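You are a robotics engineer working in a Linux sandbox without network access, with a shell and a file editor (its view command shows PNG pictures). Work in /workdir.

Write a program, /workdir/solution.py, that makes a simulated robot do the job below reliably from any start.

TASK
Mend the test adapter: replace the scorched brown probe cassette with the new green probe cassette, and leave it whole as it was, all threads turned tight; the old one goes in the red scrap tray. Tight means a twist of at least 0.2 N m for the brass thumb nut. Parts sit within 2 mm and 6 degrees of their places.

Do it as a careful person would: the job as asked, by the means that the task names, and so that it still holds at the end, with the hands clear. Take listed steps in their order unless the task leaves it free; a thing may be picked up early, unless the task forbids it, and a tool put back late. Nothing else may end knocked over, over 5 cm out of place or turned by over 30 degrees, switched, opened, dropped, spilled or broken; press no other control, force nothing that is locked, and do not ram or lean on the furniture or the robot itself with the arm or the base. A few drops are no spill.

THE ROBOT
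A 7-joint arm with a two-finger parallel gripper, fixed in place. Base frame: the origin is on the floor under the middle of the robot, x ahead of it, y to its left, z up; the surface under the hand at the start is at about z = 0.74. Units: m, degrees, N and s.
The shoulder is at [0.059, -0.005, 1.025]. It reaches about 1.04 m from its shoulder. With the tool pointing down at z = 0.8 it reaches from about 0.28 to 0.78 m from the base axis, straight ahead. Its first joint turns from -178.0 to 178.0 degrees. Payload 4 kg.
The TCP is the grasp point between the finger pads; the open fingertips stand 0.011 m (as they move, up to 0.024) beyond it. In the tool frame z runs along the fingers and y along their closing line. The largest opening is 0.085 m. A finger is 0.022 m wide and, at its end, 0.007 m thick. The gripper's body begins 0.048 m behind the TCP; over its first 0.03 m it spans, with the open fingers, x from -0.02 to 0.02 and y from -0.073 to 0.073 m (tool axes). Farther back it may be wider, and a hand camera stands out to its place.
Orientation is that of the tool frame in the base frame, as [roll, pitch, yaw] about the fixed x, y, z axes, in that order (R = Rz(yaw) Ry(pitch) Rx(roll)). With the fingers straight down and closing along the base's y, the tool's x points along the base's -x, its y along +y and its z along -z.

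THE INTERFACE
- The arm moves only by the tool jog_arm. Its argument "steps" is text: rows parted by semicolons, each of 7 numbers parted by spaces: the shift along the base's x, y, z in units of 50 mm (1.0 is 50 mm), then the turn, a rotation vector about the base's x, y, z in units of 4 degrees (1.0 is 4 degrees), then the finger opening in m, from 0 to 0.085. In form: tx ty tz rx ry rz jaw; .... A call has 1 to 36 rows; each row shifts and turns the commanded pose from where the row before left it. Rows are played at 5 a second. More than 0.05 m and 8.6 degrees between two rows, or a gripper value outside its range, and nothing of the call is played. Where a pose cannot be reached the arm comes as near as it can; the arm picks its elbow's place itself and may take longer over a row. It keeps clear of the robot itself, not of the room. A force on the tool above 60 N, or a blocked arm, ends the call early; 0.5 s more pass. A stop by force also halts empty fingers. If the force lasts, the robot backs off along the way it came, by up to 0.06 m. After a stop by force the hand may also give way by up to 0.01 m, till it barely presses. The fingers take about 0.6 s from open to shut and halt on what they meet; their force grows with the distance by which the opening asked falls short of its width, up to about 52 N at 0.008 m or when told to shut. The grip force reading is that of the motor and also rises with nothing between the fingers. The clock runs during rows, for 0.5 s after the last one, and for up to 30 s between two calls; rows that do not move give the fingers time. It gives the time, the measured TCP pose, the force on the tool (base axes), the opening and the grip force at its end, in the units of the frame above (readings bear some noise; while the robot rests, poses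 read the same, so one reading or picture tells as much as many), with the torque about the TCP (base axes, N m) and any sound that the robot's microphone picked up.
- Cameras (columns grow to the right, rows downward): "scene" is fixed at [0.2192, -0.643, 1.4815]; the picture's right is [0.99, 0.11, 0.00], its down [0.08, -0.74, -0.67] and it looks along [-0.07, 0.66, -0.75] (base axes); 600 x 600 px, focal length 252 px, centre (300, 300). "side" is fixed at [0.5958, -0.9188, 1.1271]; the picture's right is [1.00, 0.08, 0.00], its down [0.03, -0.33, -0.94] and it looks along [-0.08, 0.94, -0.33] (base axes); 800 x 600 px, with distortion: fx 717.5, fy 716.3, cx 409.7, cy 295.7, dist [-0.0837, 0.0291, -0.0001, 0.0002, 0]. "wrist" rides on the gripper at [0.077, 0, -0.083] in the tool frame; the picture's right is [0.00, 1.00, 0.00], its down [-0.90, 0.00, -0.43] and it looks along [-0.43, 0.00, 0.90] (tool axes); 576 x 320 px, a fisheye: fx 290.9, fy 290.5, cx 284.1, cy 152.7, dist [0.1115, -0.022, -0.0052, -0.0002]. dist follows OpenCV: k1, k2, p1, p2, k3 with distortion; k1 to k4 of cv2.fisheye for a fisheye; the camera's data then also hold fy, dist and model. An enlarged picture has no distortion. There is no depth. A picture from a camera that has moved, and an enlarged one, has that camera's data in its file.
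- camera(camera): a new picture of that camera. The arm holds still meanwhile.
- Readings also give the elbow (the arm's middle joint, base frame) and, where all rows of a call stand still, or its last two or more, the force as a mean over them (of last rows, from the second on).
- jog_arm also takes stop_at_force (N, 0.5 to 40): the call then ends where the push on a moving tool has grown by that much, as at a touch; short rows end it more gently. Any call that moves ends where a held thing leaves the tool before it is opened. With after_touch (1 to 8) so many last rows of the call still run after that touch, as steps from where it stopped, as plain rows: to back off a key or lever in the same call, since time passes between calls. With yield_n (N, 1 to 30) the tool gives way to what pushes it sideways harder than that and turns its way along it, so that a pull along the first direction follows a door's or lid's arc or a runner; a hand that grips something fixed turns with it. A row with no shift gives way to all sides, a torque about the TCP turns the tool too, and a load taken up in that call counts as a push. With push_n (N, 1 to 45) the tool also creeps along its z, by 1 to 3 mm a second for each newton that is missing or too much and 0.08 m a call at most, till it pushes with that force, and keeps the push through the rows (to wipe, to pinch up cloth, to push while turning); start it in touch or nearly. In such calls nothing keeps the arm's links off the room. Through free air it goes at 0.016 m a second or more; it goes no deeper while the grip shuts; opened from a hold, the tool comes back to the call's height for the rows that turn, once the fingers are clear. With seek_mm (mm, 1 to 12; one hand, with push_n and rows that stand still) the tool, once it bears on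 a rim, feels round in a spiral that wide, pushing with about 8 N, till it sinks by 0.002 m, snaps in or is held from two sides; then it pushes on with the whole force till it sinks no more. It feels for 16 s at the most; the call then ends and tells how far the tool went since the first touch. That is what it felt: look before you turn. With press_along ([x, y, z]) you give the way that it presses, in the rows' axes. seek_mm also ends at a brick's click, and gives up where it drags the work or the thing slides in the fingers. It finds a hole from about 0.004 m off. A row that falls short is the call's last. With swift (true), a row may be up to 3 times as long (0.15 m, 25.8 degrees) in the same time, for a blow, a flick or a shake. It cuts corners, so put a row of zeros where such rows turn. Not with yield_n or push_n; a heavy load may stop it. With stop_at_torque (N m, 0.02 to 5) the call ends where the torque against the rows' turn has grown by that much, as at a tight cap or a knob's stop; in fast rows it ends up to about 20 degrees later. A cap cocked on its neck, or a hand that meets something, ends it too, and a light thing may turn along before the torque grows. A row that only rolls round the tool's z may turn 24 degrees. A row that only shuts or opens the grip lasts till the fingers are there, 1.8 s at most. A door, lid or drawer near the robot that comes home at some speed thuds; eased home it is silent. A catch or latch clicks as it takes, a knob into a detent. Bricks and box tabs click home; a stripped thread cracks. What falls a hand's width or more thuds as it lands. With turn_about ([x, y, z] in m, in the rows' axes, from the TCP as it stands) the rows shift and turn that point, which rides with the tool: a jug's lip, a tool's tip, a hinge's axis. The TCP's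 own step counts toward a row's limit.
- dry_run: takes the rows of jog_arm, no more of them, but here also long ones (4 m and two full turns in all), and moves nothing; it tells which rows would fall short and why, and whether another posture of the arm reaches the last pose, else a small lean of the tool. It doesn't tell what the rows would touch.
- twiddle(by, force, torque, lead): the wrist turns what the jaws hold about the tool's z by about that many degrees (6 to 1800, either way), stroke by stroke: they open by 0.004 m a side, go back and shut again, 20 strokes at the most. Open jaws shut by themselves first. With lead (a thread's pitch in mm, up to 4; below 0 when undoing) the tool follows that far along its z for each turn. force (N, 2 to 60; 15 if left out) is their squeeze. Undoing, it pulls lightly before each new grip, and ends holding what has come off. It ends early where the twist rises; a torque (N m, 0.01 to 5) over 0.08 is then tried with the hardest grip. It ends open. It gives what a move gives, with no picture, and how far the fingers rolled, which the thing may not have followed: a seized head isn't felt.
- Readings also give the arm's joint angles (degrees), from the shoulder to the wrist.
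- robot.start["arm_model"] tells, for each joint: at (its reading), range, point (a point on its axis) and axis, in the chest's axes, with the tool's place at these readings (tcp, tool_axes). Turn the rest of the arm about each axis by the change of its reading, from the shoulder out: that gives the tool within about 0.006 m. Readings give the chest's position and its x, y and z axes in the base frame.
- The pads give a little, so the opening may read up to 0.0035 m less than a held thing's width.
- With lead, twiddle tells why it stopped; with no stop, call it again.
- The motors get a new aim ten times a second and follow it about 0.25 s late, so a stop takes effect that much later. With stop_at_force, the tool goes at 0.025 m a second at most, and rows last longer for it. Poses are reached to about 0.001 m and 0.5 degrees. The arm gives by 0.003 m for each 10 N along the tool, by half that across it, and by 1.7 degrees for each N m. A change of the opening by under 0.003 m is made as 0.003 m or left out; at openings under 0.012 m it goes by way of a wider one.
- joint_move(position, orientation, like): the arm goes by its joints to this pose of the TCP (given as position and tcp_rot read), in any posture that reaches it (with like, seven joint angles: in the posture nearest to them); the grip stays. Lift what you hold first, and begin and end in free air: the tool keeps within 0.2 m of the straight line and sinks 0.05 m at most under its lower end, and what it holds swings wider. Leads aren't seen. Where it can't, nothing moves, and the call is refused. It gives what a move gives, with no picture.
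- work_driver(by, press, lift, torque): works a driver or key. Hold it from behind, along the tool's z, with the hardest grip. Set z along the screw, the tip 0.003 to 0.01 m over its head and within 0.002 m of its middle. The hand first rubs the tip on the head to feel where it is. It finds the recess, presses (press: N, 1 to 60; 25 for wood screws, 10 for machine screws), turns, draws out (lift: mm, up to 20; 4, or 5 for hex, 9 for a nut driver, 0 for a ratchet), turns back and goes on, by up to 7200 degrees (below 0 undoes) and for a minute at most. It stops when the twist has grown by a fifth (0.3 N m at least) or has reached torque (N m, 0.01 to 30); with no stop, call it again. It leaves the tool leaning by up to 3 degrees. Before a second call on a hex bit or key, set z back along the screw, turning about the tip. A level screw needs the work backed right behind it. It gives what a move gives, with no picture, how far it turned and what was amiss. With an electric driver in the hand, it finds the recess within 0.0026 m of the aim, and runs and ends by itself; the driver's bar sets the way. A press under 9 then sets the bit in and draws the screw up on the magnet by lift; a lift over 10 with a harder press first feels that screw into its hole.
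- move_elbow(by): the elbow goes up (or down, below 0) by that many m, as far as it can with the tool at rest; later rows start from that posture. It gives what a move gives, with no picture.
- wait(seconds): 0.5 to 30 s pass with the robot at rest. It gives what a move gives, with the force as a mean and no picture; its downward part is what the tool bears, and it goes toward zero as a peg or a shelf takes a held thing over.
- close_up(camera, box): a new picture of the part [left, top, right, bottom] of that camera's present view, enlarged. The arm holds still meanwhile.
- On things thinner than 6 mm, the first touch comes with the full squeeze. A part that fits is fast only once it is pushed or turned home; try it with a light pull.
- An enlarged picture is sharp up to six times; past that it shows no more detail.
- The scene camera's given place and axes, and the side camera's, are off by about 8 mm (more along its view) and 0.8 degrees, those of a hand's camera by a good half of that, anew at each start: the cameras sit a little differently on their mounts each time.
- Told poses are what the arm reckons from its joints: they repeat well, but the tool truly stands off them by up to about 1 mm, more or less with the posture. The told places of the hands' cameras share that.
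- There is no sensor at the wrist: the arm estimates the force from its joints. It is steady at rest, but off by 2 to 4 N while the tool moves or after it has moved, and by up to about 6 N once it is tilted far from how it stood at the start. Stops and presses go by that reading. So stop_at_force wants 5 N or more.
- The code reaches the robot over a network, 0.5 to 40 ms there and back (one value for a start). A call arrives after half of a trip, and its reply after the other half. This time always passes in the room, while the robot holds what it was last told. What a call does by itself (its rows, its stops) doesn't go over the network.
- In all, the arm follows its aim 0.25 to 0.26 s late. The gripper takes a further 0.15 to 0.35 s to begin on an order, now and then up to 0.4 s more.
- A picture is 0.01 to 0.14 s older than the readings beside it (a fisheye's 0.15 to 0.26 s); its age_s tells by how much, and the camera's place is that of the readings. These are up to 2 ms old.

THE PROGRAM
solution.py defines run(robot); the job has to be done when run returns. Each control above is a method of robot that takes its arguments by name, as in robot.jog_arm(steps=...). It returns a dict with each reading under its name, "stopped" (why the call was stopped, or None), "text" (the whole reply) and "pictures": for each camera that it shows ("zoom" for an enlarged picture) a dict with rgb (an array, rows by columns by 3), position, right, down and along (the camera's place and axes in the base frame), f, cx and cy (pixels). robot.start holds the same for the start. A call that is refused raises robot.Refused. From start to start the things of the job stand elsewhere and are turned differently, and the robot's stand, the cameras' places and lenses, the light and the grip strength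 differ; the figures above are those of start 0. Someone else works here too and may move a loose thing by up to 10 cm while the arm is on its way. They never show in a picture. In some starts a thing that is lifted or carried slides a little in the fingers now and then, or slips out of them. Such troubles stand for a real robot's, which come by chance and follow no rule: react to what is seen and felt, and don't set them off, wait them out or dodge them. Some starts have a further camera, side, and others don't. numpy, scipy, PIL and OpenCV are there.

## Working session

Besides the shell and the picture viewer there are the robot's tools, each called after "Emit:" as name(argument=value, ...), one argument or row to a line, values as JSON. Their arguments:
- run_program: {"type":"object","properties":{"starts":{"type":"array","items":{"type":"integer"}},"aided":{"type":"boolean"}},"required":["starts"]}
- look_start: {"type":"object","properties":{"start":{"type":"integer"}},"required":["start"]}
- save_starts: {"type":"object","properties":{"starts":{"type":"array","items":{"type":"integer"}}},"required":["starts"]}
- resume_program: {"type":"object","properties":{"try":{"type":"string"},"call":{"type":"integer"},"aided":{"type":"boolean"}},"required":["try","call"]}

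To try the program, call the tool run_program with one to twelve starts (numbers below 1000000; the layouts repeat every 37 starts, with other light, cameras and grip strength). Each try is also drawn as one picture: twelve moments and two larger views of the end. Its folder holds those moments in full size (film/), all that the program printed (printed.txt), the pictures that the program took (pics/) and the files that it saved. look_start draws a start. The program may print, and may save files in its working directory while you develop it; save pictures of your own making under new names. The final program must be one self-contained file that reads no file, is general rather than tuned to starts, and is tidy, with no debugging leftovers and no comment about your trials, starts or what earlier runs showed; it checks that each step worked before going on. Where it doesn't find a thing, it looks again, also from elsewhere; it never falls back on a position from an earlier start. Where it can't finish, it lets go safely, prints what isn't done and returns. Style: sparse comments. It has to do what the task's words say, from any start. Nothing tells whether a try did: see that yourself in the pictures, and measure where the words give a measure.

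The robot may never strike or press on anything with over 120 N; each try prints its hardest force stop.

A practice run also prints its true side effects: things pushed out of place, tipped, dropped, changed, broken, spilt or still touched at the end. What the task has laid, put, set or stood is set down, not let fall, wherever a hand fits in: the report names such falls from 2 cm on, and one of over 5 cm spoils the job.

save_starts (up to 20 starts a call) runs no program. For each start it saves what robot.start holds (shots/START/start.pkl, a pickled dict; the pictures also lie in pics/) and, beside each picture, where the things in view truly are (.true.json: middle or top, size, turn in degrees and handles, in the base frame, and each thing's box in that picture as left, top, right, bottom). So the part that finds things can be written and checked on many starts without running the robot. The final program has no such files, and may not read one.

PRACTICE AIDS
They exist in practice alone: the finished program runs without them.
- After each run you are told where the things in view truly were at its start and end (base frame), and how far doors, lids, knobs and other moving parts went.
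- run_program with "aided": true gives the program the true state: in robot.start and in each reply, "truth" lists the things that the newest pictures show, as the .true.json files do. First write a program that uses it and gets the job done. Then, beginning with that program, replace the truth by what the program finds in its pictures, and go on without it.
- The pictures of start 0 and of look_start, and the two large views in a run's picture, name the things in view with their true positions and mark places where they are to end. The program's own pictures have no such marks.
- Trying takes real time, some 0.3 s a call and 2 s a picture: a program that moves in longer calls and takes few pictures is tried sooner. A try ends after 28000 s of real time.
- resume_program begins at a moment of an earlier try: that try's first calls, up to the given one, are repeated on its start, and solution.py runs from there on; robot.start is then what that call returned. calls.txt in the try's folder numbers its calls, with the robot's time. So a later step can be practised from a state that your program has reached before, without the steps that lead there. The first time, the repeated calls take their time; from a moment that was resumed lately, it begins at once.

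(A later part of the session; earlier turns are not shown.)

```bash
cd /workdir; cat > summ.py <<'E'
import pickle,json,numpy as np,cv2
S=[];W=[];D=[]
for s in range(37):
    d=pickle.load(open(f'shots/{s}/start.pkl','rb'))
    th={}
    for c in ['scene','wrist','side']:
        try: t=json.load(open(f'shots/{s}/pics/000_{c}.true.json'))['things']
        except Exception as e: continue
        for x in t: th[(x['name'],tuple(x.get('centre',x.get('top'))))]=x
    print(s,list(d['pictures']),d['position'],d['tcp_rot'],d['chest position'],d['joint angles'], 'scene',d['pictures']['scene']['position'])
    for k,x in th.items(): print('     ',x['name'],k[1],x['size'],x['yaw'],x.get('foot_top_z'))
E
python3 summ.py | head -330
```

```text
0 ['scene', 'wrist', 'side'] [0.4548, 0.1634, 1.0194] [180.0, 0.0, 179.9] [-0.0, -0.0001, 1.0249] [-6.2, 22.8, -41.2, 89.1, 15.4, 73.9, 142.8] scene [ 0.2192 -0.643   1.4815]
      grey test adapter (0.509, -0.082, 0.778) [0.2, 0.122, 0.075] -70.0 [0.74, 0.815]
      green probe cassette (0.44, 0.126, 0.755) [0.09, 0.048, 0.031] 58.0 [0.74, 0.771]
      blue clamping frame (0.51, -0.082, 0.799) [0.164, 0.054, 0.01] -70.0 [0.794, 0.804]
      brass thumb nut (0.487, -0.02, 0.812) [0.025, 0.025, 0.016] -70.0 [0.804, 0.82]
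      brass thumb nut (0.533, -0.144, 0.812) [0.025, 0.025, 0.016] -70.0 [0.804, 0.82]
      scorched brown probe cassette (0.51, -0.082, 0.789) [0.09, 0.048, 0.031] -70.0 [0.774, 0.805]
      red scrap tray (0.575, -0.34, 0.744) [0.14, 0.1] -90.0 None
1 ['scene', 'wrist', 'side'] [0.4386, 0.0252, 1.0536] [179.9, 0.0, 179.8] [0.0, -0.0001, 1.0248] [127.3, -42.4, 78.7, 95.4, 41.5, 93.4, 130.6] scene [0.2262 0.4941 1.3233]
      grey test adapter (0.625, -0.017, 0.778) [0.2, 0.122, 0.075] -135.0 [0.74, 0.815]
      green probe cassette (0.519, 0.207, 0.755) [0.09, 0.048, 0.031] -62.0 [0.74, 0.771]
      blue clamping frame (0.626, -0.017, 0.799) [0.164, 0.054, 0.01] -135.0 [0.794, 0.804]
      brass thumb nut (0.673, 0.029, 0.812) [0.025, 0.025, 0.016] -135.0 [0.804, 0.82]
      brass thumb nut (0.579, -0.064, 0.812) [0.025, 0.025, 0.016] -135.0 [0.804, 0.82]
      scorched brown probe cassette (0.626, -0.017, 0.789) [0.09, 0.048, 0.031] -135.0 [0.774, 0.805]
      red scrap tray (0.575, -0.29, 0.744) [0.14, 0.1] -90.0 None
2 ['scene', 'wrist', 'side'] [0.2772, 0.3663, 1.0887] [179.9, 0.0, -180.0] [-0.0, -0.0, 1.0247] [59.8, 15.5, 0.9, 80.3, -0.3, 84.1, 121.2] scene [0.3999 0.6464 1.4723]
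      grey test adapter (0.518, 0.471, 0.778) [0.2, 0.122, 0.075] -84.0 [0.74, 0.815]
      green probe cassette (0.42, 0.64, 0.755) [0.09, 0.048, 0.031] 172.0 [0.74, 0.771]
      blue clamping frame (0.519, 0.471, 0.799) [0.164, 0.054, 0.01] -84.0 [0.794, 0.804]
      brass thumb nut (0.512, 0.536, 0.812) [0.025, 0.025, 0.016] -84.0 [0.804, 0.82]
      brass thumb nut (0.525, 0.405, 0.812) [0.025, 0.025, 0.016] -84.0 [0.804, 0.82]
      scorched brown probe cassette (0.519, 0.471, 0.789) [0.09, 0.048, 0.031] -84.0 [0.774, 0.805]
      red scrap tray (0.753, 0.343, 0.744) [0.14, 0.1] -45.0 None
3 ['scene', 'wrist', 'side'] [0.501, -0.2101, 1.0076] [-180.0, 0.0, 179.9] [0.0002, -0.0001, 1.0247] [-3.4, 28.5, 36.1, 80.5, -16.8, 76.3, -140.0] scene [0.2257 0.6444 1.4753]
      grey test adapter (0.611, 0.009, 0.778) [0.2, 0.122, 0.075] -135.0 [0.74, 0.815]
      green probe cassette (0.673, 0.264, 0.755) [0.09, 0.048, 0.031] -2.0 [0.74, 0.771]
      blue clamping frame (0.612, 0.009, 0.799) [0.164, 0.054, 0.01] -135.0 [0.794, 0.804]
      brass thumb nut (0.658, 0.055, 0.812) [0.025, 0.025, 0.016] -135.0 [0.804, 0.82]
      brass thumb nut (0.565, -0.038, 0.812) [0.025, 0.025, 0.016] -135.0 [0.804, 0.82]
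      scorched brown probe cassette (0.612, 0.009, 0.789) [0.09, 0.048, 0.031] -135.0 [0.774, 0.805]
      red scrap tray (0.575, -0.24, 0.744) [0.14, 0.1] -90.0 None
      red scrap tray (0.575, -0.24, 0.755) [0.15, 0.11, 0.03] -90.0 [0.74, 0.77]
4 ['scene', 'wrist', 'side'] [0.2908, -0.3151, 1.0631] [-180.0, 0.0, -180.0] [-0.0001, -0.0, 1.0248] [-53.5, 11.3, 0.5, 90.5, -0.1, 78.1, -125.9] scene [ 0.225  -0.4934  1.4829]
      grey test adapter (0.681, -0.07, 0.778) [0.2, 0.122, 0.075] -67.0 [0.74, 0.815]
      green probe cassette (0.7, 0.116, 0.755) [0.09, 0.048, 0.031] 30.0 [0.74, 0.771]
      blue clamping frame (0.682, -0.07, 0.799) [0.164, 0.054, 0.01] -67.0 [0.794, 0.804]
      brass thumb nut (0.656, -0.009, 0.812) [0.025, 0.025, 0.016] -67.0 [0.804, 0.82]
      brass thumb nut (0.707, -0.131, 0.812) [0.025, 0.025, 0.016] -67.0 [0.804, 0.82]
      scorched brown probe cassette (0.682, -0.07, 0.789) [0.09, 0.048, 0.031] -67.0 [0.774, 0.805]
      red scrap tray (0.575, -0.29, 0.744) [0.14, 0.1] -90.0 None
      red scrap tray (0.575, -0.29, 0.755) [0.15, 0.11, 0.03] -90.0 [0.74, 0.77]
5 ['scene', 'wrist', 'side'] [0.2957, 0.3374, 1.0025] [179.9, 0.0, -179.9] [-0.0001, 0.0001, 1.0248] [54.0, 16.5, -1.1, 95.2, 0.3, 68.2, 124.9] scene [0.0537 0.6472 1.4799]
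      grey test adapter (0.555, 0.443, 0.778) [0.2, 0.122, 0.075] 4.0 [0.74, 0.815]
      green probe cassette (0.321, 0.484, 0.755) [0.09, 0.048, 0.031] -59.0 [0.74, 0.771]
      blue clamping frame (0.555, 0.444, 0.799) [0.164, 0.054, 0.01] 4.0 [0.794, 0.804]
      brass thumb nut (0.489, 0.439, 0.812) [0.025, 0.025, 0.016] 4.0 [0.804, 0.82]
      brass thumb nut (0.621, 0.448, 0.812) [0.025, 0.025, 0.016] 4.0 [0.804, 0.82]
      scorched brown probe cassette (0.555, 0.444, 0.789) [0.09, 0.048, 0.031] 4.0 [0.774, 0.805]
      red scrap tray (0.647, 0.237, 0.744) [0.14, 0.1] -45.0 None
      red scrap tray (0.647, 0.237, 0.755) [0.15, 0.11, 0.03] -45.0 [0.74, 0.77]
6 ['scene', 'wrist', 'side'] [0.0999, 0.4164, 1.0553] [180.0, 0.0, 180.0] [-0.0001, -0.0, 1.0249] [82.7, 15.3, -2.2, 86.8, 0.6, 77.9, 95.0] scene [0.2201 0.6431 1.3214]
      grey test adapter (0.581, 0.261, 0.778) [0.2, 0.122, 0.075] -46.0 [0.74, 0.815]
      green probe cassette (0.471, 0.58, 0.755) [0.09, 0.048, 0.031] -95.0 [0.74, 0.771]
      blue clamping frame (0.581, 0.261, 0.799) [0.164, 0.054, 0.01] -46.0 [0.794, 0.804]
      brass thumb nut (0.535, 0.309, 0.812) [0.025, 0.025, 0.016] -46.0 [0.804, 0.82]
      brass thumb nut (0.627, 0.214, 0.812) [0.025, 0.025, 0.016] -46.0 [0.804, 0.82]
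      scorched brown probe cassette (0.581, 0.261, 0.789) [0.09, 0.048, 0.031] -46.0 [0.774, 0.805]
      red scrap tray (0.617, 0.497, 0.744) [0.14, 0.1] -68.0 None
7 ['scene', 'wrist', 'side'] [0.1365, 0.3508, 1.0909] [-180.0, 0.0, 180.0] [-0.0, 0.0001, 1.0248] [76.9, 6.5, -0.6, 91.3, 0.1, 82.2, 102.4] scene [0.3944 0.6468 1.314 ]
      grey test adapter (0.135, 0.687, 0.778) [0.2, 0.122, 0.075] -8.0 [0.74, 0.815]
      green probe cassette (0.251, 0.456, 0.755) [0.09, 0.048, 0.031] 123.0 [0.74, 0.771]
      blue clamping frame (0.135, 0.688, 0.799) [0.164, 0.054, 0.01] -8.0 [0.794, 0.804]
      brass thumb nut (0.069, 0.698, 0.812) [0.025, 0.025, 0.016] -8.0 [0.804, 0.82]
      brass thumb nut (0.2, 0.678, 0.812) [0.025, 0.025, 0.016] -8.0 [0.804, 0.82]
      scorched brown probe cassette (0.135, 0.688, 0.789) [0.09, 0.048, 0.031] -8.0 [0.774, 0.805]
      red scrap tray (0.39, 0.575, 0.744) [0.14, 0.1] 0.0 None
8 ['scene', 'wrist', 'side'] [0.4595, -0.016, 1.0166] [-180.0, 0.1, 180.0] [0.0001, 0.0001, 1.0247] [124.0, -43.3, 86.1, 97.1, 43.3, 87.4, 138.3] scene [ 0.2206 -0.4929  1.3216]
      grey test adapter (0.538, 0.052, 0.778) [0.2, 0.122, 0.075] -58.0 [0.74, 0.815]
      green probe cassette (0.722, 0.159, 0.755) [0.09, 0.048, 0.031] 62.0 [0.74, 0.771]
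      blue clamping frame (0.539, 0.053, 0.799) [0.164, 0.054, 0.01] -58.0 [0.794, 0.804]
      brass thumb nut (0.503, 0.109, 0.812) [0.025, 0.025, 0.016] -58.0 [0.804, 0.82]
      brass thumb nut (0.574, -0.003, 0.812) [0.025, 0.025, 0.016] -58.0 [0.804, 0.82]
      scorched brown probe cassette (0.539, 0.053, 0.789) [0.09, 0.048, 0.031] -58.0 [0.774, 0.805]
      red scrap tray (0.575, -0.19, 0.744) [0.14, 0.1] -90.0 None
      red scrap tray (0.575, -0.19, 0.755) [0.15, 0.11, 0.03] -90.0 [0.74, 0.77]
9 ['scene', 'wrist', 'side'] [0.4576, 0.0437, 1.0648] [-180.0, 0.0, 180.0] [0.0001, -0.0, 1.0246] [-36.7, 22.9, -62.4, 87.3, 20.3, 82.2, 153.4] scene [0.2248 0.4964 1.4741]
      grey test adapter (0.501, 0.562, 0.778) [0.2, 0.122, 0.075] -30.0 [0.74, 0.815]
      green probe cassette (0.675, 0.309, 0.755) [0.09, 0.048, 0.031] 131.0 [0.74, 0.771]
      blue clamping frame (0.501, 0.563, 0.799) [0.164, 0.054, 0.01] -30.0 [0.794, 0.804]
      brass thumb nut (0.444, 0.596, 0.812) [0.025, 0.025, 0.016] -30.0 [0.804, 0.82]
      brass thumb nut (0.558, 0.53, 0.812) [0.025, 0.025, 0.016] -30.0 [0.804, 0.82]
      scorched brown probe cassette (0.501, 0.563, 0.789) [0.09, 0.048, 0.031] -30.0 [0.774, 0.805]
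      red scrap tray (0.45, 0.32, 0.744) [0.14, 0.1] 50.0 None
      red scrap tray (0.45, 0.32, 0.755) [0.15, 0.11, 0.03] 50.0 [0.74, 0.77]
10 ['scene', 'wrist', 'side'] [0.4479, 0.3072, 1.0548] [-180.0, 0.0, -180.0] [-0.0, -0.0001, 1.0249] [35.9, 25.9, -3.9, 71.3, 1.8, 82.8, 140.4] scene [0.2286 0.645  1.3157]
      grey test adapter (0.445, 0.443, 0.778) [0.2, 0.122, 0.075] 3.0 [0.74, 0.815]
      green probe cassette (0.191, 0.551, 0.755) [0.09, 0.048, 0.031] -5.0 [0.74, 0.771]
      blue clamping frame (0.445, 0.444, 0.799) [0.164, 0.054, 0.01] 3.0 [0.794, 0.804]
      brass thumb nut (0.379, 0.44, 0.812) [0.025, 0.025, 0.016] 3.0 [0.804, 0.82]
      brass thumb nut (0.511, 0.448, 0.812) [0.025, 0.025, 0.016] 3.0 [0.804, 0.82]
      scorched brown probe cassette (0.445, 0.444, 0.789) [0.09, 0.048, 0.031] 3.0 [0.774, 0.805]
      red scrap tray (0.612, 0.272, 0.744) [0.14, 0.1] -45.0 None
      red scrap tray (0.612, 0.272, 0.755) [0.15, 0.11, 0.03] -45.0 [0.74, 0.77]
11 ['scene', 'wrist', 'side'] [0.4211, 0.1846, 1.0809] [180.0, 0.0, -180.0] [0.0, -0.0, 1.0248] [2.9, 15.6, -32.2, 84.3, 8.3, 82.4, 144.8] scene [0.2252 0.6441 1.3157]
      grey test adapter (0.525, 0.502, 0.778) [0.2, 0.122, 0.075] -57.0 [0.74, 0.815]
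      green probe cassette (0.359, 0.245, 0.755) [0.09, 0.048, 0.031] -131.0 [0.74, 0.771]
      blue clamping frame (0.526, 0.503, 0.799) [0.164, 0.054, 0.01] -57.0 [0.794, 0.804]
      brass thumb nut (0.49, 0.558, 0.812) [0.025, 0.025, 0.016] -57.0 [0.804, 0.82]
      brass thumb nut (0.562, 0.448, 0.812) [0.025, 0.025, 0.016] -57.0 [0.804, 0.82]
      scorched brown probe cassette (0.526, 0.503, 0.789) [0.09, 0.048, 0.031] -57.0 [0.774, 0.805]
      red scrap tray (0.602, 0.268, 0.744) [0.14, 0.1] 56.0 None
      red scrap tray (0.602, 0.268, 0.755) [0.15, 0.11, 0.03] 56.0 [0.74, 0.77]
12 ['scene', 'wrist', 'side'] [0.1475, 0.4355, 1.0514] [-180.0, 0.0, -180.0] [0.0001, 0.0002, 1.0246] [75.1, 19.0, -4.9, 82.4, 1.6, 78.6, 100.0] scene [0.057  0.6447 1.3163]
      grey test adapter (0.485, 0.289, 0.778) [0.2, 0.122, 0.075] -16.0 [0.74, 0.815]
      green probe cassette (0.635, 0.423, 0.755) [0.09, 0.048, 0.031] 145.0 [0.74, 0.771]
      blue clamping frame (0.485, 0.289, 0.799) [0.164, 0.054, 0.01] -16.0 [0.794, 0.804]
      brass thumb nut (0.421, 0.307, 0.812) [0.025, 0.025, 0.016] -16.0 [0.804, 0.82]
      brass thumb nut (0.549, 0.272, 0.812) [0.025, 0.025, 0.016] -16.0 [0.804, 0.82]
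      scorched brown probe cassette (0.485, 0.289, 0.789) [0.09, 0.048, 0.031] -16.0 [0.774, 0.805]
      red scrap tray (0.753, 0.202, 0.744) [0.14, 0.1] -45.0 None
13 ['scene', 'wrist', 'side'] [0.2587, 0.3801, 1.0159] [-180.0, 0.0, -180.0] [-0.0, 0.0001, 1.0249] [61.1, 18.1, -1.4, 90.3, 0.4, 71.5, 117.3] scene [0.3986 0.497  1.3194]
      grey test adapter (0.526, 0.5, 0.778) [0.2, 0.122, 0.075] -23.0 [0.74, 0.815]
      green probe cassette (0.309, 0.469, 0.755) [0.09, 0.048, 0.031] 65.0 [0.74, 0.771]
      blue clamping frame (0.526, 0.501, 0.799) [0.164, 0.054, 0.01] -23.0 [0.794, 0.804]
      brass thumb nut (0.465, 0.527, 0.812) [0.025, 0.025, 0.016] -23.0 [0.804, 0.82]
      brass thumb nut (0.586, 0.475, 0.812) [0.025, 0.025, 0.016] -23.0 [0.804, 0.82]
      scorched brown probe cassette (0.526, 0.501, 0.789) [0.09, 0.048, 0.031] -23.0 [0.774, 0.805]
      red scrap tray (0.647, 0.237, 0.744) [0.14, 0.1] -45.0 None
14 ['scene', 'wrist', 'side'] [0.4939, 0.0014, 1.0741] [180.0, 0.0, -180.0] [-0.0, -0.0001, 1.0249] [132.3, -43.6, 85.6, 82.7, 44.1, 98.3, 139.6] scene [0.4028 0.4961 1.48  ]
      grey test adapter (0.563, 0.48, 0.778) [0.2, 0.122, 0.075] -40.0 [0.74, 0.815]
      green probe cassette (0.435, 0.323, 0.755) [0.09, 0.048, 0.031] -146.0 [0.74, 0.771]
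      blue clamping frame (0.564, 0.48, 0.799) [0.164, 0.054, 0.01] -40.0 [0.794, 0.804]
      brass thumb nut (0.513, 0.523, 0.812) [0.025, 0.025, 0.016] -40.0 [0.804, 0.82]
      brass thumb nut (0.614, 0.438, 0.812) [0.025, 0.025, 0.016] -40.0 [0.804, 0.82]
      scorched brown probe cassette (0.564, 0.48, 0.789) [0.09, 0.048, 0.031] -40.0 [0.774, 0.805]
      red scrap tray (0.682, 0.202, 0.744) [0.14, 0.1] -45.0 None
      red scrap tray (0.682, 0.202, 0.755) [0.15, 0.11, 0.03] -45.0 [0.74, 0.77]
15 ['scene', 'wrist', 'side'] [0.4988, -0.2161, 1.0207] [180.0, 0.0, 180.0] [-0.0001, -0.0, 1.0247] [-4.1, 28.1, 36.3, 78.7, -16.5, 78.5, -139.5] scene [0.2202 0.6401 1.3259]
      grey test adapter (0.518, -0.127, 0.778) [0.2, 0.122, 0.075] -76.0 [0.74, 0.815]
      green probe cassette (0.553, 0.075, 0.755) [0.09, 0.048, 0.031] -48.0 [0.74, 0.771]
      blue clamping frame (0.519, -0.127, 0.799) [0.164, 0.054, 0.01] -76.0 [0.794, 0.804]
      brass thumb nut (0.503, -0.063, 0.812) [0.025, 0.025, 0.016] -76.0 [0.804, 0.82]
      brass thumb nut (0.535, -0.191, 0.812) [0.025, 0.025, 0.016] -76.0 [0.804, 0.82]
      scorched brown probe cassette (0.519, -0.127, 0.789) [0.09, 0.048, 0.031] -76.0 [0.774, 0.805]
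      red scrap tray (0.575, -0.34, 0.744) [0.14, 0.1] -90.0 None
      red scrap tray (0.575, -0.34, 0.755) [0.15, 0.11, 0.03] -90.0 [0.74, 0.77]
      leaflet (0.811, -0.281, 0.873) [0.42, 0.193, 0.265] -69.0 [0.74, 1.005]
16 ['scene', 'wrist', 'side'] [0.1771, 0.4244, 1.0372] [-180.0, 0.0, -179.9] [0.0001, 0.0001, 1.0249] [74.8, 18.7, 0.6, 85.4, -0.2, 75.9, 105.9] scene [0.3992 0.6464 1.3194]
      grey test adapter (0.43, 0.444, 0.778) [0.2, 0.122, 0.075] -66.0 [0.74, 0.815]
      green probe cassette (0.356, 0.675, 0.755) [0.09, 0.048, 0.031] -169.0 [0.74, 0.771]
      blue clamping frame (0.43, 0.444, 0.799) [0.164, 0.054, 0.01] -66.0 [0.794, 0.804]
      brass thumb nut (0.404, 0.505, 0.812) [0.025, 0.025, 0.016] -66.0 [0.804, 0.82]
      brass thumb nut (0.457, 0.384, 0.812) [0.025, 0.025, 0.016] -66.0 [0.804, 0.82]
      scorched brown probe cassette (0.43, 0.444, 0.789) [0.09, 0.048, 0.031] -66.0 [0.774, 0.805]
      red scrap tray (0.647, 0.308, 0.744) [0.14, 0.1] -45.0 None
17 ['scene', 'wrist', 'side'] [0.343, 0.3061, 1.0895] [180.0, 0.0, 180.0] [-0.0, -0.0, 1.0247] [44.8, 14.4, -3.0, 81.7, 0.7, 83.9, 132.2] scene [0.2242 0.6478 1.48  ]
      grey test adapter (0.548, 0.415, 0.778) [0.2, 0.122, 0.075] -39.0 [0.74, 0.815]
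      green probe cassette (0.493, 0.599, 0.755) [0.09, 0.048, 0.031] 46.0 [0.74, 0.771]
      blue clamping frame (0.549, 0.415, 0.799) [0.164, 0.054, 0.01] -39.0 [0.794, 0.804]
      brass thumb nut (0.497, 0.457, 0.812) [0.025, 0.025, 0.016] -39.0 [0.804, 0.82]
      brass thumb nut (0.6, 0.374, 0.812) [0.025, 0.025, 0.016] -39.0 [0.804, 0.82]
      scorched brown probe cassette (0.549, 0.415, 0.789) [0.09, 0.048, 0.031] -39.0 [0.774, 0.805]
      red scrap tray (0.718, 0.237, 0.744) [0.14, 0.1] -45.0 None
18 ['scene', 'wrist', 'side'] [0.4573, -0.2941, 1.0846] [179.9, 0.1, 180.0] [0.0, 0.0001, 1.0248] [-21.0, 26.2, 27.2, 67.4, -11.7, 89.0, -134.1] scene [ 0.0544 -0.6462  1.4805]
      grey test adapter (0.518, -0.118, 0.778) [0.2, 0.122, 0.075] -33.0 [0.74, 0.815]
< truncated lines 157-163 >
...ay (0.575, -0.34, 0.755) [0.15, 0.11, 0.03] -90.0 [0.74, 0.77]
19 ['scene', 'wrist', 'side'] [0.4453, -0.0672, 1.0947] [-180.0, 0.0, 180.0] [0.0001, 0.0, 1.0249] [19.5, 11.6, 37.4, 86.5, -7.1, 84.3, -161.9] scene [0.2253 0.6441 1.3224]
      grey test adapter (0.591, 0.414, 0.778) [0.2, 0.122, 0.075] -104.0 [0.74, 0.815]
      green probe cassette (0.364, 0.451, 0.755) [0.09, 0.048, 0.031] 56.0 [0.74, 0.771]
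      blue clamping frame (0.592, 0.414, 0.799) [0.164, 0.054, 0.01] -104.0 [0.794, 0.804]
      brass thumb nut (0.608, 0.478, 0.812) [0.025, 0.025, 0.016] -104.0 [0.804, 0.82]
      brass thumb nut (0.576, 0.35, 0.812) [0.025, 0.025, 0.016] -104.0 [0.804, 0.82]
      scorched brown probe cassette (0.592, 0.414, 0.789) [0.09, 0.048, 0.031] -104.0 [0.774, 0.805]
      red scrap tray (0.753, 0.202, 0.744) [0.14, 0.1] -45.0 None
20 ['scene', 'wrist', 'side'] [0.4493, -0.0984, 1.0894] [-180.0, 0.0, 180.0] [0.0001, 0.0003, 1.0248] [-0.7, 12.2, 17.6, 85.0, -3.7, 83.3, -161.7] scene [0.2262 0.6446 1.4828]
      grey test adapter (0.56, 0.37, 0.778) [0.2, 0.122, 0.075] -42.0 [0.74, 0.815]
      green probe cassette (0.379, 0.323, 0.755) [0.09, 0.048, 0.031] 26.0 [0.74, 0.771]
      blue clamping frame (0.561, 0.371, 0.799) [0.164, 0.054, 0.01] -42.0 [0.794, 0.804]
      brass thumb nut (0.511, 0.415, 0.812) [0.025, 0.025, 0.016] -42.0 [0.804, 0.82]
      brass thumb nut (0.61, 0.327, 0.812) [0.025, 0.025, 0.016] -42.0 [0.804, 0.82]
      scorched brown probe cassette (0.561, 0.371, 0.789) [0.09, 0.048, 0.031] -42.0 [0.774, 0.805]
      red scrap tray (0.753, 0.272, 0.744) [0.14, 0.1] -45.0 None
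21 ['scene', 'wrist', 'side'] [0.5421, 0.0375, 0.9938] [-180.0, 0.0, 180.0] [-0.0002, 0.0, 1.0248] [-26.0, 35.8, -53.4, 81.0, 28.8, 77.3, 151.7] scene [0.0556 0.4983 1.4807]
      grey test adapter (0.381, 0.422, 0.778) [0.2, 0.122, 0.075] -5.0 [0.74, 0.815]
      green probe cassette (0.45, 0.653, 0.755) [0.09, 0.048, 0.031] 171.0 [0.74, 0.771]
      blue clamping frame (0.381, 0.422, 0.799) [0.164, 0.054, 0.01] -5.0 [0.794, 0.804]
      brass thumb nut (0.315, 0.428, 0.812) [0.025, 0.025, 0.016] -5.0 [0.804, 0.82]
      brass thumb nut (0.446, 0.417, 0.812) [0.025, 0.025, 0.016] -5.0 [0.804, 0.82]
      scorched brown probe cassette (0.381, 0.422, 0.789) [0.09, 0.048, 0.031] -5.0 [0.774, 0.805]
      red scrap tray (0.612, 0.272, 0.744) [0.14, 0.1] -45.0 None
      red scrap tray (0.612, 0.272, 0.755) [0.15, 0.11, 0.03] -45.0 [0.74, 0.77]
22 ['scene', 'wrist', 'side'] [0.5418, 0.0402, 1.0083] [180.0, 0.0, -179.9] [0.0, -0.0001, 1.0249] [-25.5, 35.0, -53.3, 79.2, 27.9, 79.5, 152.3] scene [0.0544 0.6446 1.4815]
      grey test adapter (0.492, 0.443, 0.778) [0.2, 0.122, 0.075] -65.0 [0.74, 0.815]
      green probe cassette (0.287, 0.517, 0.755) [0.09, 0.048, 0.031] 94.0 [0.74, 0.771]
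      blue clamping frame (0.493, 0.444, 0.799) [0.164, 0.054, 0.01] -65.0 [0.794, 0.804]
      brass thumb nut (0.465, 0.504, 0.812) [0.025, 0.025, 0.016] -65.0 [0.804, 0.82]
      brass thumb nut (0.52, 0.384, 0.812) [0.025, 0.025, 0.016] -65.0 [0.804, 0.82]
      scorched brown probe cassette (0.493, 0.444, 0.789) [0.09, 0.048, 0.031] -65.0 [0.774, 0.805]
      red scrap tray (0.647, 0.237, 0.744) [0.14, 0.1] -45.0 None
      red scrap tray (0.647, 0.237, 0.755) [0.15, 0.11, 0.03] -45.0 [0.74, 0.77]
23 ['scene', 'wrist', 'side'] [0.3151, 0.3347, 1.076] [180.0, 0.0, -180.0] [0.0, -0.0, 1.0248] [51.0, 15.2, -2.0, 83.1, 0.6, 81.7, 127.0] scene [0.2242 0.498  1.3199]
      grey test adapter (0.563, 0.33, 0.778) [0.2, 0.122, 0.075] -10.0 [0.74, 0.815]
      green probe cassette (0.6, 0.622, 0.755) [0.09, 0.048, 0.031] 19.0 [0.74, 0.771]
      blue clamping frame (0.563, 0.331, 0.799) [0.164, 0.054, 0.01] -10.0 [0.794, 0.804]
      brass thumb nut (0.498, 0.342, 0.812) [0.025, 0.025, 0.016] -10.0 [0.804, 0.82]
      brass thumb nut (0.628, 0.32, 0.812) [0.025, 0.025, 0.016] -10.0 [0.804, 0.82]
      scorched brown probe cassette (0.563, 0.331, 0.789) [0.09, 0.048, 0.031] -10.0 [0.774, 0.805]
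      red scrap tray (0.753, 0.202, 0.744) [0.14, 0.1] -45.0 None
24 ['scene', 'wrist', 'side'] [0.443, 0.0286, 1.0523] [179.9, 0.1, 180.0] [0.0, -0.0, 1.0247] [128.3, -42.7, 79.4, 94.9, 41.9, 93.3, 130.5] scene [0.2223 0.6445 1.4736]
      grey test adapter (0.552, 0.445, 0.778) [0.2, 0.122, 0.075] 10.0 [0.74, 0.815]
      green probe cassette (0.439, 0.567, 0.755) [0.09, 0.048, 0.031] 59.0 [0.74, 0.771]
      blue clamping frame (0.552, 0.446, 0.799) [0.164, 0.054, 0.01] 10.0 [0.794, 0.804]
      brass thumb nut (0.487, 0.434, 0.812) [0.025, 0.025, 0.016] 10.0 [0.804, 0.82]
      brass thumb nut (0.617, 0.458, 0.812) [0.025, 0.025, 0.016] 10.0 [0.804, 0.82]
      scorched brown probe cassette (0.552, 0.446, 0.789) [0.09, 0.048, 0.031] 10.0 [0.774, 0.805]
      red scrap tray (0.788, 0.308, 0.744) [0.14, 0.1] -45.0 None
25 ['scene', 'wrist', 'side'] [0.4582, -0.0344, 1.0407] [-180.0, 0.0, 180.0] [0.0, 0.0, 1.0247] [124.0, -50.9, 74.9, 93.7, 49.4, 99.3, 133.5] scene [0.0565 0.6457 1.3222]
      grey test adapter (0.406, 0.32, 0.778) [0.2, 0.122, 0.075] -83.0 [0.74, 0.815]
      green probe cassette (0.348, 0.664, 0.755) [0.09, 0.048, 0.031] 156.0 [0.74, 0.771]
      blue clamping frame (0.406, 0.32, 0.799) [0.164, 0.054, 0.01] -83.0 [0.794, 0.804]
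      brass thumb nut (0.399, 0.386, 0.812) [0.025, 0.025, 0.016] -83.0 [0.804, 0.82]
      brass thumb nut (0.414, 0.255, 0.812) [0.025, 0.025, 0.016] -83.0 [0.804, 0.82]
      scorched brown probe cassette (0.406, 0.32, 0.789) [0.09, 0.048, 0.031] -83.0 [0.774, 0.805]
      red scrap tray (0.647, 0.237, 0.744) [0.14, 0.1] -45.0 None
      red scrap tray (0.647, 0.237, 0.755) [0.15, 0.11, 0.03] -45.0 [0.74, 0.77]
26 ['scene', 'wrist', 'side'] [0.1391, 0.4673, 1.0046] [180.0, 0.0, 180.0] [-0.0, -0.0, 1.0247] [78.8, 24.5, -2.2, 82.9, 1.0, 72.6, 98.9] scene [0.3985 0.4979 1.4791]
      grey test adapter (0.594, 0.394, 0.778) [0.2, 0.122, 0.075] -78.0 [0.74, 0.815]
      green probe cassette (0.395, 0.296, 0.755) [0.09, 0.048, 0.031] -137.0 [0.74, 0.771]
      blue clamping frame (0.595, 0.394, 0.799) [0.164, 0.054, 0.01] -78.0 [0.794, 0.804]
      brass thumb nut (0.581, 0.458, 0.812) [0.025, 0.025, 0.016] -78.0 [0.804, 0.82]
      brass thumb nut (0.609, 0.329, 0.812) [0.025, 0.025, 0.016] -78.0 [0.804, 0.82]
      scorched brown probe cassette (0.595, 0.394, 0.789) [0.09, 0.048, 0.031] -78.0 [0.774, 0.805]
      red scrap tray (0.718, 0.166, 0.744) [0.14, 0.1] -45.0 None
27 ['scene', 'wrist', 'side'] [0.5438, -0.0233, 1.0045] [180.0, 0.0, -179.9] [-0.0001, -0.0001, 1.0248] [22.2, 28.9, 40.6, 81.9, -18.9, 76.1, -160.5] scene [0.058  0.6472 1.3161]
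      grey test adapter (0.423, 0.219, 0.778) [0.2, 0.122, 0.075] -26.0 [0.74, 0.815]
      green probe cassette (0.272, 0.398, 0.755) [0.09, 0.048, 0.031] -70.0 [0.74, 0.771]
      blue clamping frame (0.423, 0.219, 0.799) [0.164, 0.054, 0.01] -26.0 [0.794, 0.804]
      brass thumb nut (0.364, 0.248, 0.812) [0.025, 0.025, 0.016] -26.0 [0.804, 0.82]
      brass thumb nut (0.483, 0.191, 0.812) [0.025, 0.025, 0.016] -26.0 [0.804, 0.82]
      scorched brown probe cassette (0.423, 0.219, 0.789) [0.09, 0.048, 0.031] -26.0 [0.774, 0.805]
      red scrap tray (0.647, 0.237, 0.744) [0.14, 0.1] -45.0 None
      red scrap tray (0.647, 0.237, 0.755) [0.15, 0.11, 0.03] -45.0 [0.74, 0.77]
28 ['scene', 'wrist', 'side'] [0.2818, 0.3633, 1.0286] [179.9, 0.0, -179.9] [-0.0001, -0.0001, 1.0249] [56.9, 17.2, -2.0, 89.3, 0.6, 73.5, 121.1] scene [0.058  0.6476 1.323 ]
      grey test adapter (0.544, 0.397, 0.778) [0.2, 0.122, 0.075] -96.0 [0.74, 0.815]
      green probe cassette (0.331, 0.563, 0.755) [0.09, 0.048, 0.031] 128.0 [0.74, 0.771]
      blue clamping frame (0.545, 0.397, 0.799) [0.164, 0.054, 0.01] -96.0 [0.794, 0.804]
      brass thumb nut (0.552, 0.463, 0.812) [0.025, 0.025, 0.016] -96.0 [0.804, 0.82]
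      brass thumb nut (0.538, 0.332, 0.812) [0.025, 0.025, 0.016] -96.0 [0.804, 0.82]
      scorched brown probe cassette (0.545, 0.397, 0.789) [0.09, 0.048, 0.031] -96.0 [0.774, 0.805]
      red scrap tray (0.718, 0.237, 0.744) [0.14, 0.1] -45.0 None
29 ['scene', 'wrist', 'side'] [0.45, 0.0945, 1.077] [-180.0, 0.0, -180.0] [0.0, 0.0, 1.0248] [-31.0, 24.5, -67.0, 85.1, 22.5, 85.2, 144.0] scene [0.0559 0.4983 1.4737]
      grey test adapter (0.464, 0.434, 0.778) [0.2, 0.122, 0.075] -53.0 [0.74, 0.815]
      green probe cassette (0.466, 0.65, 0.755) [0.09, 0.048, 0.031] -48.0 [0.74, 0.771]
      blue clamping frame (0.465, 0.435, 0.799) [0.164, 0.054, 0.01] -53.0 [0.794, 0.804]
      brass thumb nut (0.425, 0.488, 0.812) [0.025, 0.025, 0.016] -53.0 [0.804, 0.82]
      brass thumb nut (0.504, 0.382, 0.812) [0.025, 0.025, 0.016] -53.0 [0.804, 0.82]
      scorched brown probe cassette (0.465, 0.435, 0.789) [0.09, 0.048, 0.031] -53.0 [0.774, 0.805]
      red scrap tray (0.647, 0.308, 0.744) [0.14, 0.1] -45.0 None
      red scrap tray (0.647, 0.308, 0.755) [0.15, 0.11, 0.03] -45.0 [0.74, 0.77]
30 ['scene', 'wrist', 'side'] [0.2954, -0.3526, 1.0166] [180.0, 0.0, 179.9] [-0.0001, -0.0002, 1.0248] [-56.4, 17.4, 0.1, 91.2, 0.0, 71.4, -123.6] scene [0.4036 0.4939 1.4815]
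      grey test adapter (0.426, -0.058, 0.778) [0.2, 0.122, 0.075] -100.0 [0.74, 0.815]
      green probe cassette (0.602, 0.079, 0.755) [0.09, 0.048, 0.031] 124.0 [0.74, 0.771]
      blue clamping frame (0.427, -0.058, 0.799) [0.164, 0.054, 0.01] -100.0 [0.794, 0.804]
      brass thumb nut (0.438, 0.007, 0.812) [0.025, 0.025, 0.016] -100.0 [0.804, 0.82]
      brass thumb nut (0.415, -0.123, 0.812) [0.025, 0.025, 0.016] -100.0 [0.804, 0.82]
      scorched brown probe cassette (0.427, -0.058, 0.789) [0.09, 0.048, 0.031] -100.0 [0.774, 0.805]
      red scrap tray (0.575, -0.24, 0.744) [0.14, 0.1] -90.0 None
      red scrap tray (0.575, -0.24, 0.755) [0.15, 0.11, 0.03] -90.0 [0.74, 0.77]
31 ['scene', 'wrist', 'side'] [0.5326, -0.0213, 0.9957] [-180.0, -0.1, 179.9] [-0.0002, -0.0001, 1.0248] [-37.6, 38.5, -63.2, 82.6, 34.3, 79.9, 153.4] scene [0.2253 0.6426 1.3241]
      grey test adapter (0.518, -0.035, 0.778) [0.2, 0.122, 0.075] -107.0 [0.74, 0.815]
      green probe cassette (0.565, 0.144, 0.755) [0.09, 0.048, 0.031] -71.0 [0.74, 0.771]
      blue clamping frame (0.518, -0.035, 0.799) [0.164, 0.054, 0.01] -107.0 [0.794, 0.804]
      brass thumb nut (0.537, 0.028, 0.812) [0.025, 0.025, 0.016] -107.0 [0.804, 0.82]
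      brass thumb nut (0.5, -0.099, 0.812) [0.025, 0.025, 0.016] -107.0 [0.804, 0.82]
      scorched brown probe cassette (0.518, -0.035, 0.789) [0.09, 0.048, 0.031] -107.0 [0.774, 0.805]
      red scrap tray (0.575, -0.29, 0.744) [0.14, 0.1] -90.0 None
      red scrap tray (0.575, -0.29, 0.755) [0.15, 0.11, 0.03] -90.0 [0.74, 0.77]
      leaflet (0.842, -0.187, 0.873) [0.42, 0.193, 0.265] -81.0 [0.74, 1.005]
32 ['scene', 'wrist', 'side'] [0.5265, 0.142, 1.085] [180.0, 0.1, -180.0] [-0.0001, 0.0001, 1.0248] [-6.0, 29.5, -41.5, 67.2, 19.1, 89.8, 148.4] scene [0.2244 0.498  1.48  ]
      grey test adapter (0.561, 0.49, 0.778) [0.2, 0.122, 0.075] -4.0 [0.74, 0.815]
      green probe cassette (0.397, 0.596, 0.755) [0.09, 0.048, 0.031] -100.0 [0.74, 0.771]
      blue clamping frame (0.561, 0.49, 0.799) [0.164, 0.054, 0.01] -4.0 [0.794, 0.804]
      brass thumb nut (0.495, 0.495, 0.812) [0.025, 0.025, 0.016] -4.0 [0.804, 0.82]
      brass thumb nut (0.627, 0.486, 0.812) [0.025, 0.025, 0.016] -4.0 [0.804, 0.82]
      scorched brown probe cassette (0.561, 0.49, 0.789) [0.09, 0.048, 0.031] -4.0 [0.774, 0.805]
      red scrap tray (0.682, 0.272, 0.744) [0.14, 0.1] -45.0 None
      red scrap tray (0.682, 0.272, 0.755) [0.15, 0.11, 0.03] -45.0 [0.74, 0.77]
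33 ['scene', 'wrist', 'side'] [0.3661, -0.247, 1.0016] [180.0, 0.0, -179.9] [0.0001, -0.0001, 1.0248] [-26.1, 14.2, 16.4, 99.0, -4.3, 67.3, -136.2] scene [0.4032 0.4935 1.4817]
      grey test adapter (0.545, 0.058, 0.778) [0.2, 0.122, 0.075] -43.0 [0.74, 0.815]
      green probe cassette (0.476, 0.279, 0.755) [0.09, 0.048, 0.031] -98.0 [0.74, 0.771]
      blue clamping frame (0.545, 0.059, 0.799) [0.164, 0.054, 0.01] -43.0 [0.794, 0.804]
      brass thumb nut (0.497, 0.104, 0.812) [0.025, 0.025, 0.016] -43.0 [0.804, 0.82]
      brass thumb nut (0.593, 0.013, 0.812) [0.025, 0.025, 0.016] -43.0 [0.804, 0.82]
      scorched brown probe cassette (0.545, 0.059, 0.789) [0.09, 0.048, 0.031] -43.0 [0.774, 0.805]
      red scrap tray (0.575, -0.19, 0.744) [0.14, 0.1] -90.0 None
      red scrap tray (0.575, -0.19, 0.755) [0.15, 0.11, 0.03] -90.0 [0.74, 0.77]
34 ['scene', 'wrist', 'side'] [0.4591, 0.0261, 1.0687] [180.0, 0.0, 179.9] [0.0, -0.0, 1.0247] [-45.0, 41.2, -93.9, 86.5, 41.3, 95.2, 134.3] scene [0.2205 0.6447 1.4803]
      grey test adapter (0.454, 0.5, 0.778) [0.2, 0.122, 0.075] -40.0 [0.74, 0.815]
      green probe cassette (0.314, 0.729, 0.755) [0.09, 0.048, 0.031] 19.0 [0.74, 0.771]
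      blue clamping frame (0.454, 0.5, 0.799) [0.164, 0.054, 0.01] -40.0 [0.794, 0.804]
      brass thumb nut (0.404, 0.542, 0.812) [0.025, 0.025, 0.016] -40.0 [0.804, 0.82]
      brass thumb nut (0.505, 0.458, 0.812) [0.025, 0.025, 0.016] -40.0 [0.804, 0.82]
      scorched brown probe cassette (0.454, 0.5, 0.789) [0.09, 0.048, 0.031] -40.0 [0.774, 0.805]
      red scrap tray (0.612, 0.272, 0.744) [0.14, 0.1] -45.0 None
      red scrap tray (0.612, 0.272, 0.755) [0.15, 0.11, 0.03] -45.0 [0.74, 0.77]
35 ['scene', 'wrist', 'side'] [0.1054, 0.3607, 1.0845] [-179.9, -0.1, 179.9] [-0.0001, 0.0001, 1.0248] [82.0, 7.3, -0.7, 91.5, 0.0, 81.3, 97.3] scene [0.2205 0.6428 1.3146]
      grey test adapter (0.405, 0.331, 0.778) [0.2, 0.122, 0.075] -48.0 [0.74, 0.815]
      green probe cassette (0.546, 0.478, 0.755) [0.09, 0.048, 0.031] 131.0 [0.74, 0.771]
      blue clamping frame (0.406, 0.332, 0.799) [0.164, 0.054, 0.01] -48.0 [0.794, 0.804]
      brass thumb nut (0.361, 0.381, 0.812) [0.025, 0.025, 0.016] -48.0 [0.804, 0.82]
      brass thumb nut (0.45, 0.283, 0.812) [0.025, 0.025, 0.016] -48.0 [0.804, 0.82]
      scorched brown probe cassette (0.406, 0.332, 0.789) [0.09, 0.048, 0.031] -48.0 [0.774, 0.805]
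      red scrap tray (0.647, 0.237, 0.744) [0.14, 0.1] -45.0 None
36 ['scene', 'wrist', 'side'] [0.4294, 0.1646, 1.0538] [-180.0, 0.0, 180.0] [-0.0, -0.0, 1.0246] [-1.8, 16.6, -34.3, 88.6, 9.5, 77.7, 146.6] scene [0.2255 0.497  1.3209]
      grey test adapter (0.499, 0.455, 0.778) [0.2, 0.122, 0.075] 5.0 [0.74, 0.815]
      green probe cassette (0.582, 0.634, 0.755) [0.09, 0.048, 0.031] -59.0 [0.74, 0.771]
      blue clamping frame (0.499, 0.455, 0.799) [0.164, 0.054, 0.01] 5.0 [0.794, 0.804]
      brass thumb nut (0.433, 0.45, 0.812) [0.025, 0.025, 0.016] 5.0 [0.804, 0.82]
      brass thumb nut (0.564, 0.461, 0.812) [0.025, 0.025, 0.016] 5.0 [0.804, 0.82]
      scorched brown probe cassette (0.499, 0.455, 0.789) [0.09, 0.048, 0.031] 5.0 [0.774, 0.805]
      red scrap tray (0.682, 0.343, 0.744) [0.14, 0.1] -45.0 None
      red scrap tray (0.682, 0.343, 0.755) [0.15, 0.11, 0.03] -45.0 [0.74, 0.77]
```

```bash
cd /workdir; mkdir -p tmp; cat > mont.py <<'E'
import cv2,numpy as np,sys
def mont(files,cols,out,scale=1.0,label=True):
    ims=[cv2.imread(f) if isinstance(f,str) else f for f in files]
    h=max(i.shape[0] for i in ims);w=max(i.shape[1] for i in ims)
    rows=(len(ims)+cols-1)//cols
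    M=np.zeros((rows*h,cols*w,3),np.uint8)
    for k,i in enumerate(ims):
        r,c=divmod(k,cols); M[r*h:r*h+i.shape[0],c*w:c*w+i.shape[1]]=i
        if label: cv2.putText(M,(files[k][-28:] if isinstance(files[k],str) else str(k)),(c*w+4,r*h+16),0,0.5,(255,0,255),1)
    if scale!=1: M=cv2.resize(M,None,fx=scale,fy=scale,interpolation=cv2.INTER_AREA if scale<1 else cv2.INTER_CUBIC)
    cv2.imwrite(out,M)
if __name__=='__main__':
    mont(sys.argv[4:],int(sys.argv[2]),sys.argv[1],float(sys.argv[3]))
E
python3 mont.py tmp/a.png 4 0.8 $(for s in 1 2 3 4 5 6 7 8 9 10 11 12; do echo shots/$s/pics/000_scene.png; done)
python3 mont.py tmp/b.png 3 0.8 $(for s in 1 2 3 4 5 6 7 8 9; do echo shots/$s/pics/000_side.png; done)
python3 mont.py tmp/c.png 3 1 $(for s in 1 2 3 4 5 6 7 8 9 10 11 12; do echo shots/$s/pics/000_wrist.png; done)
```

```text
(no output)
```

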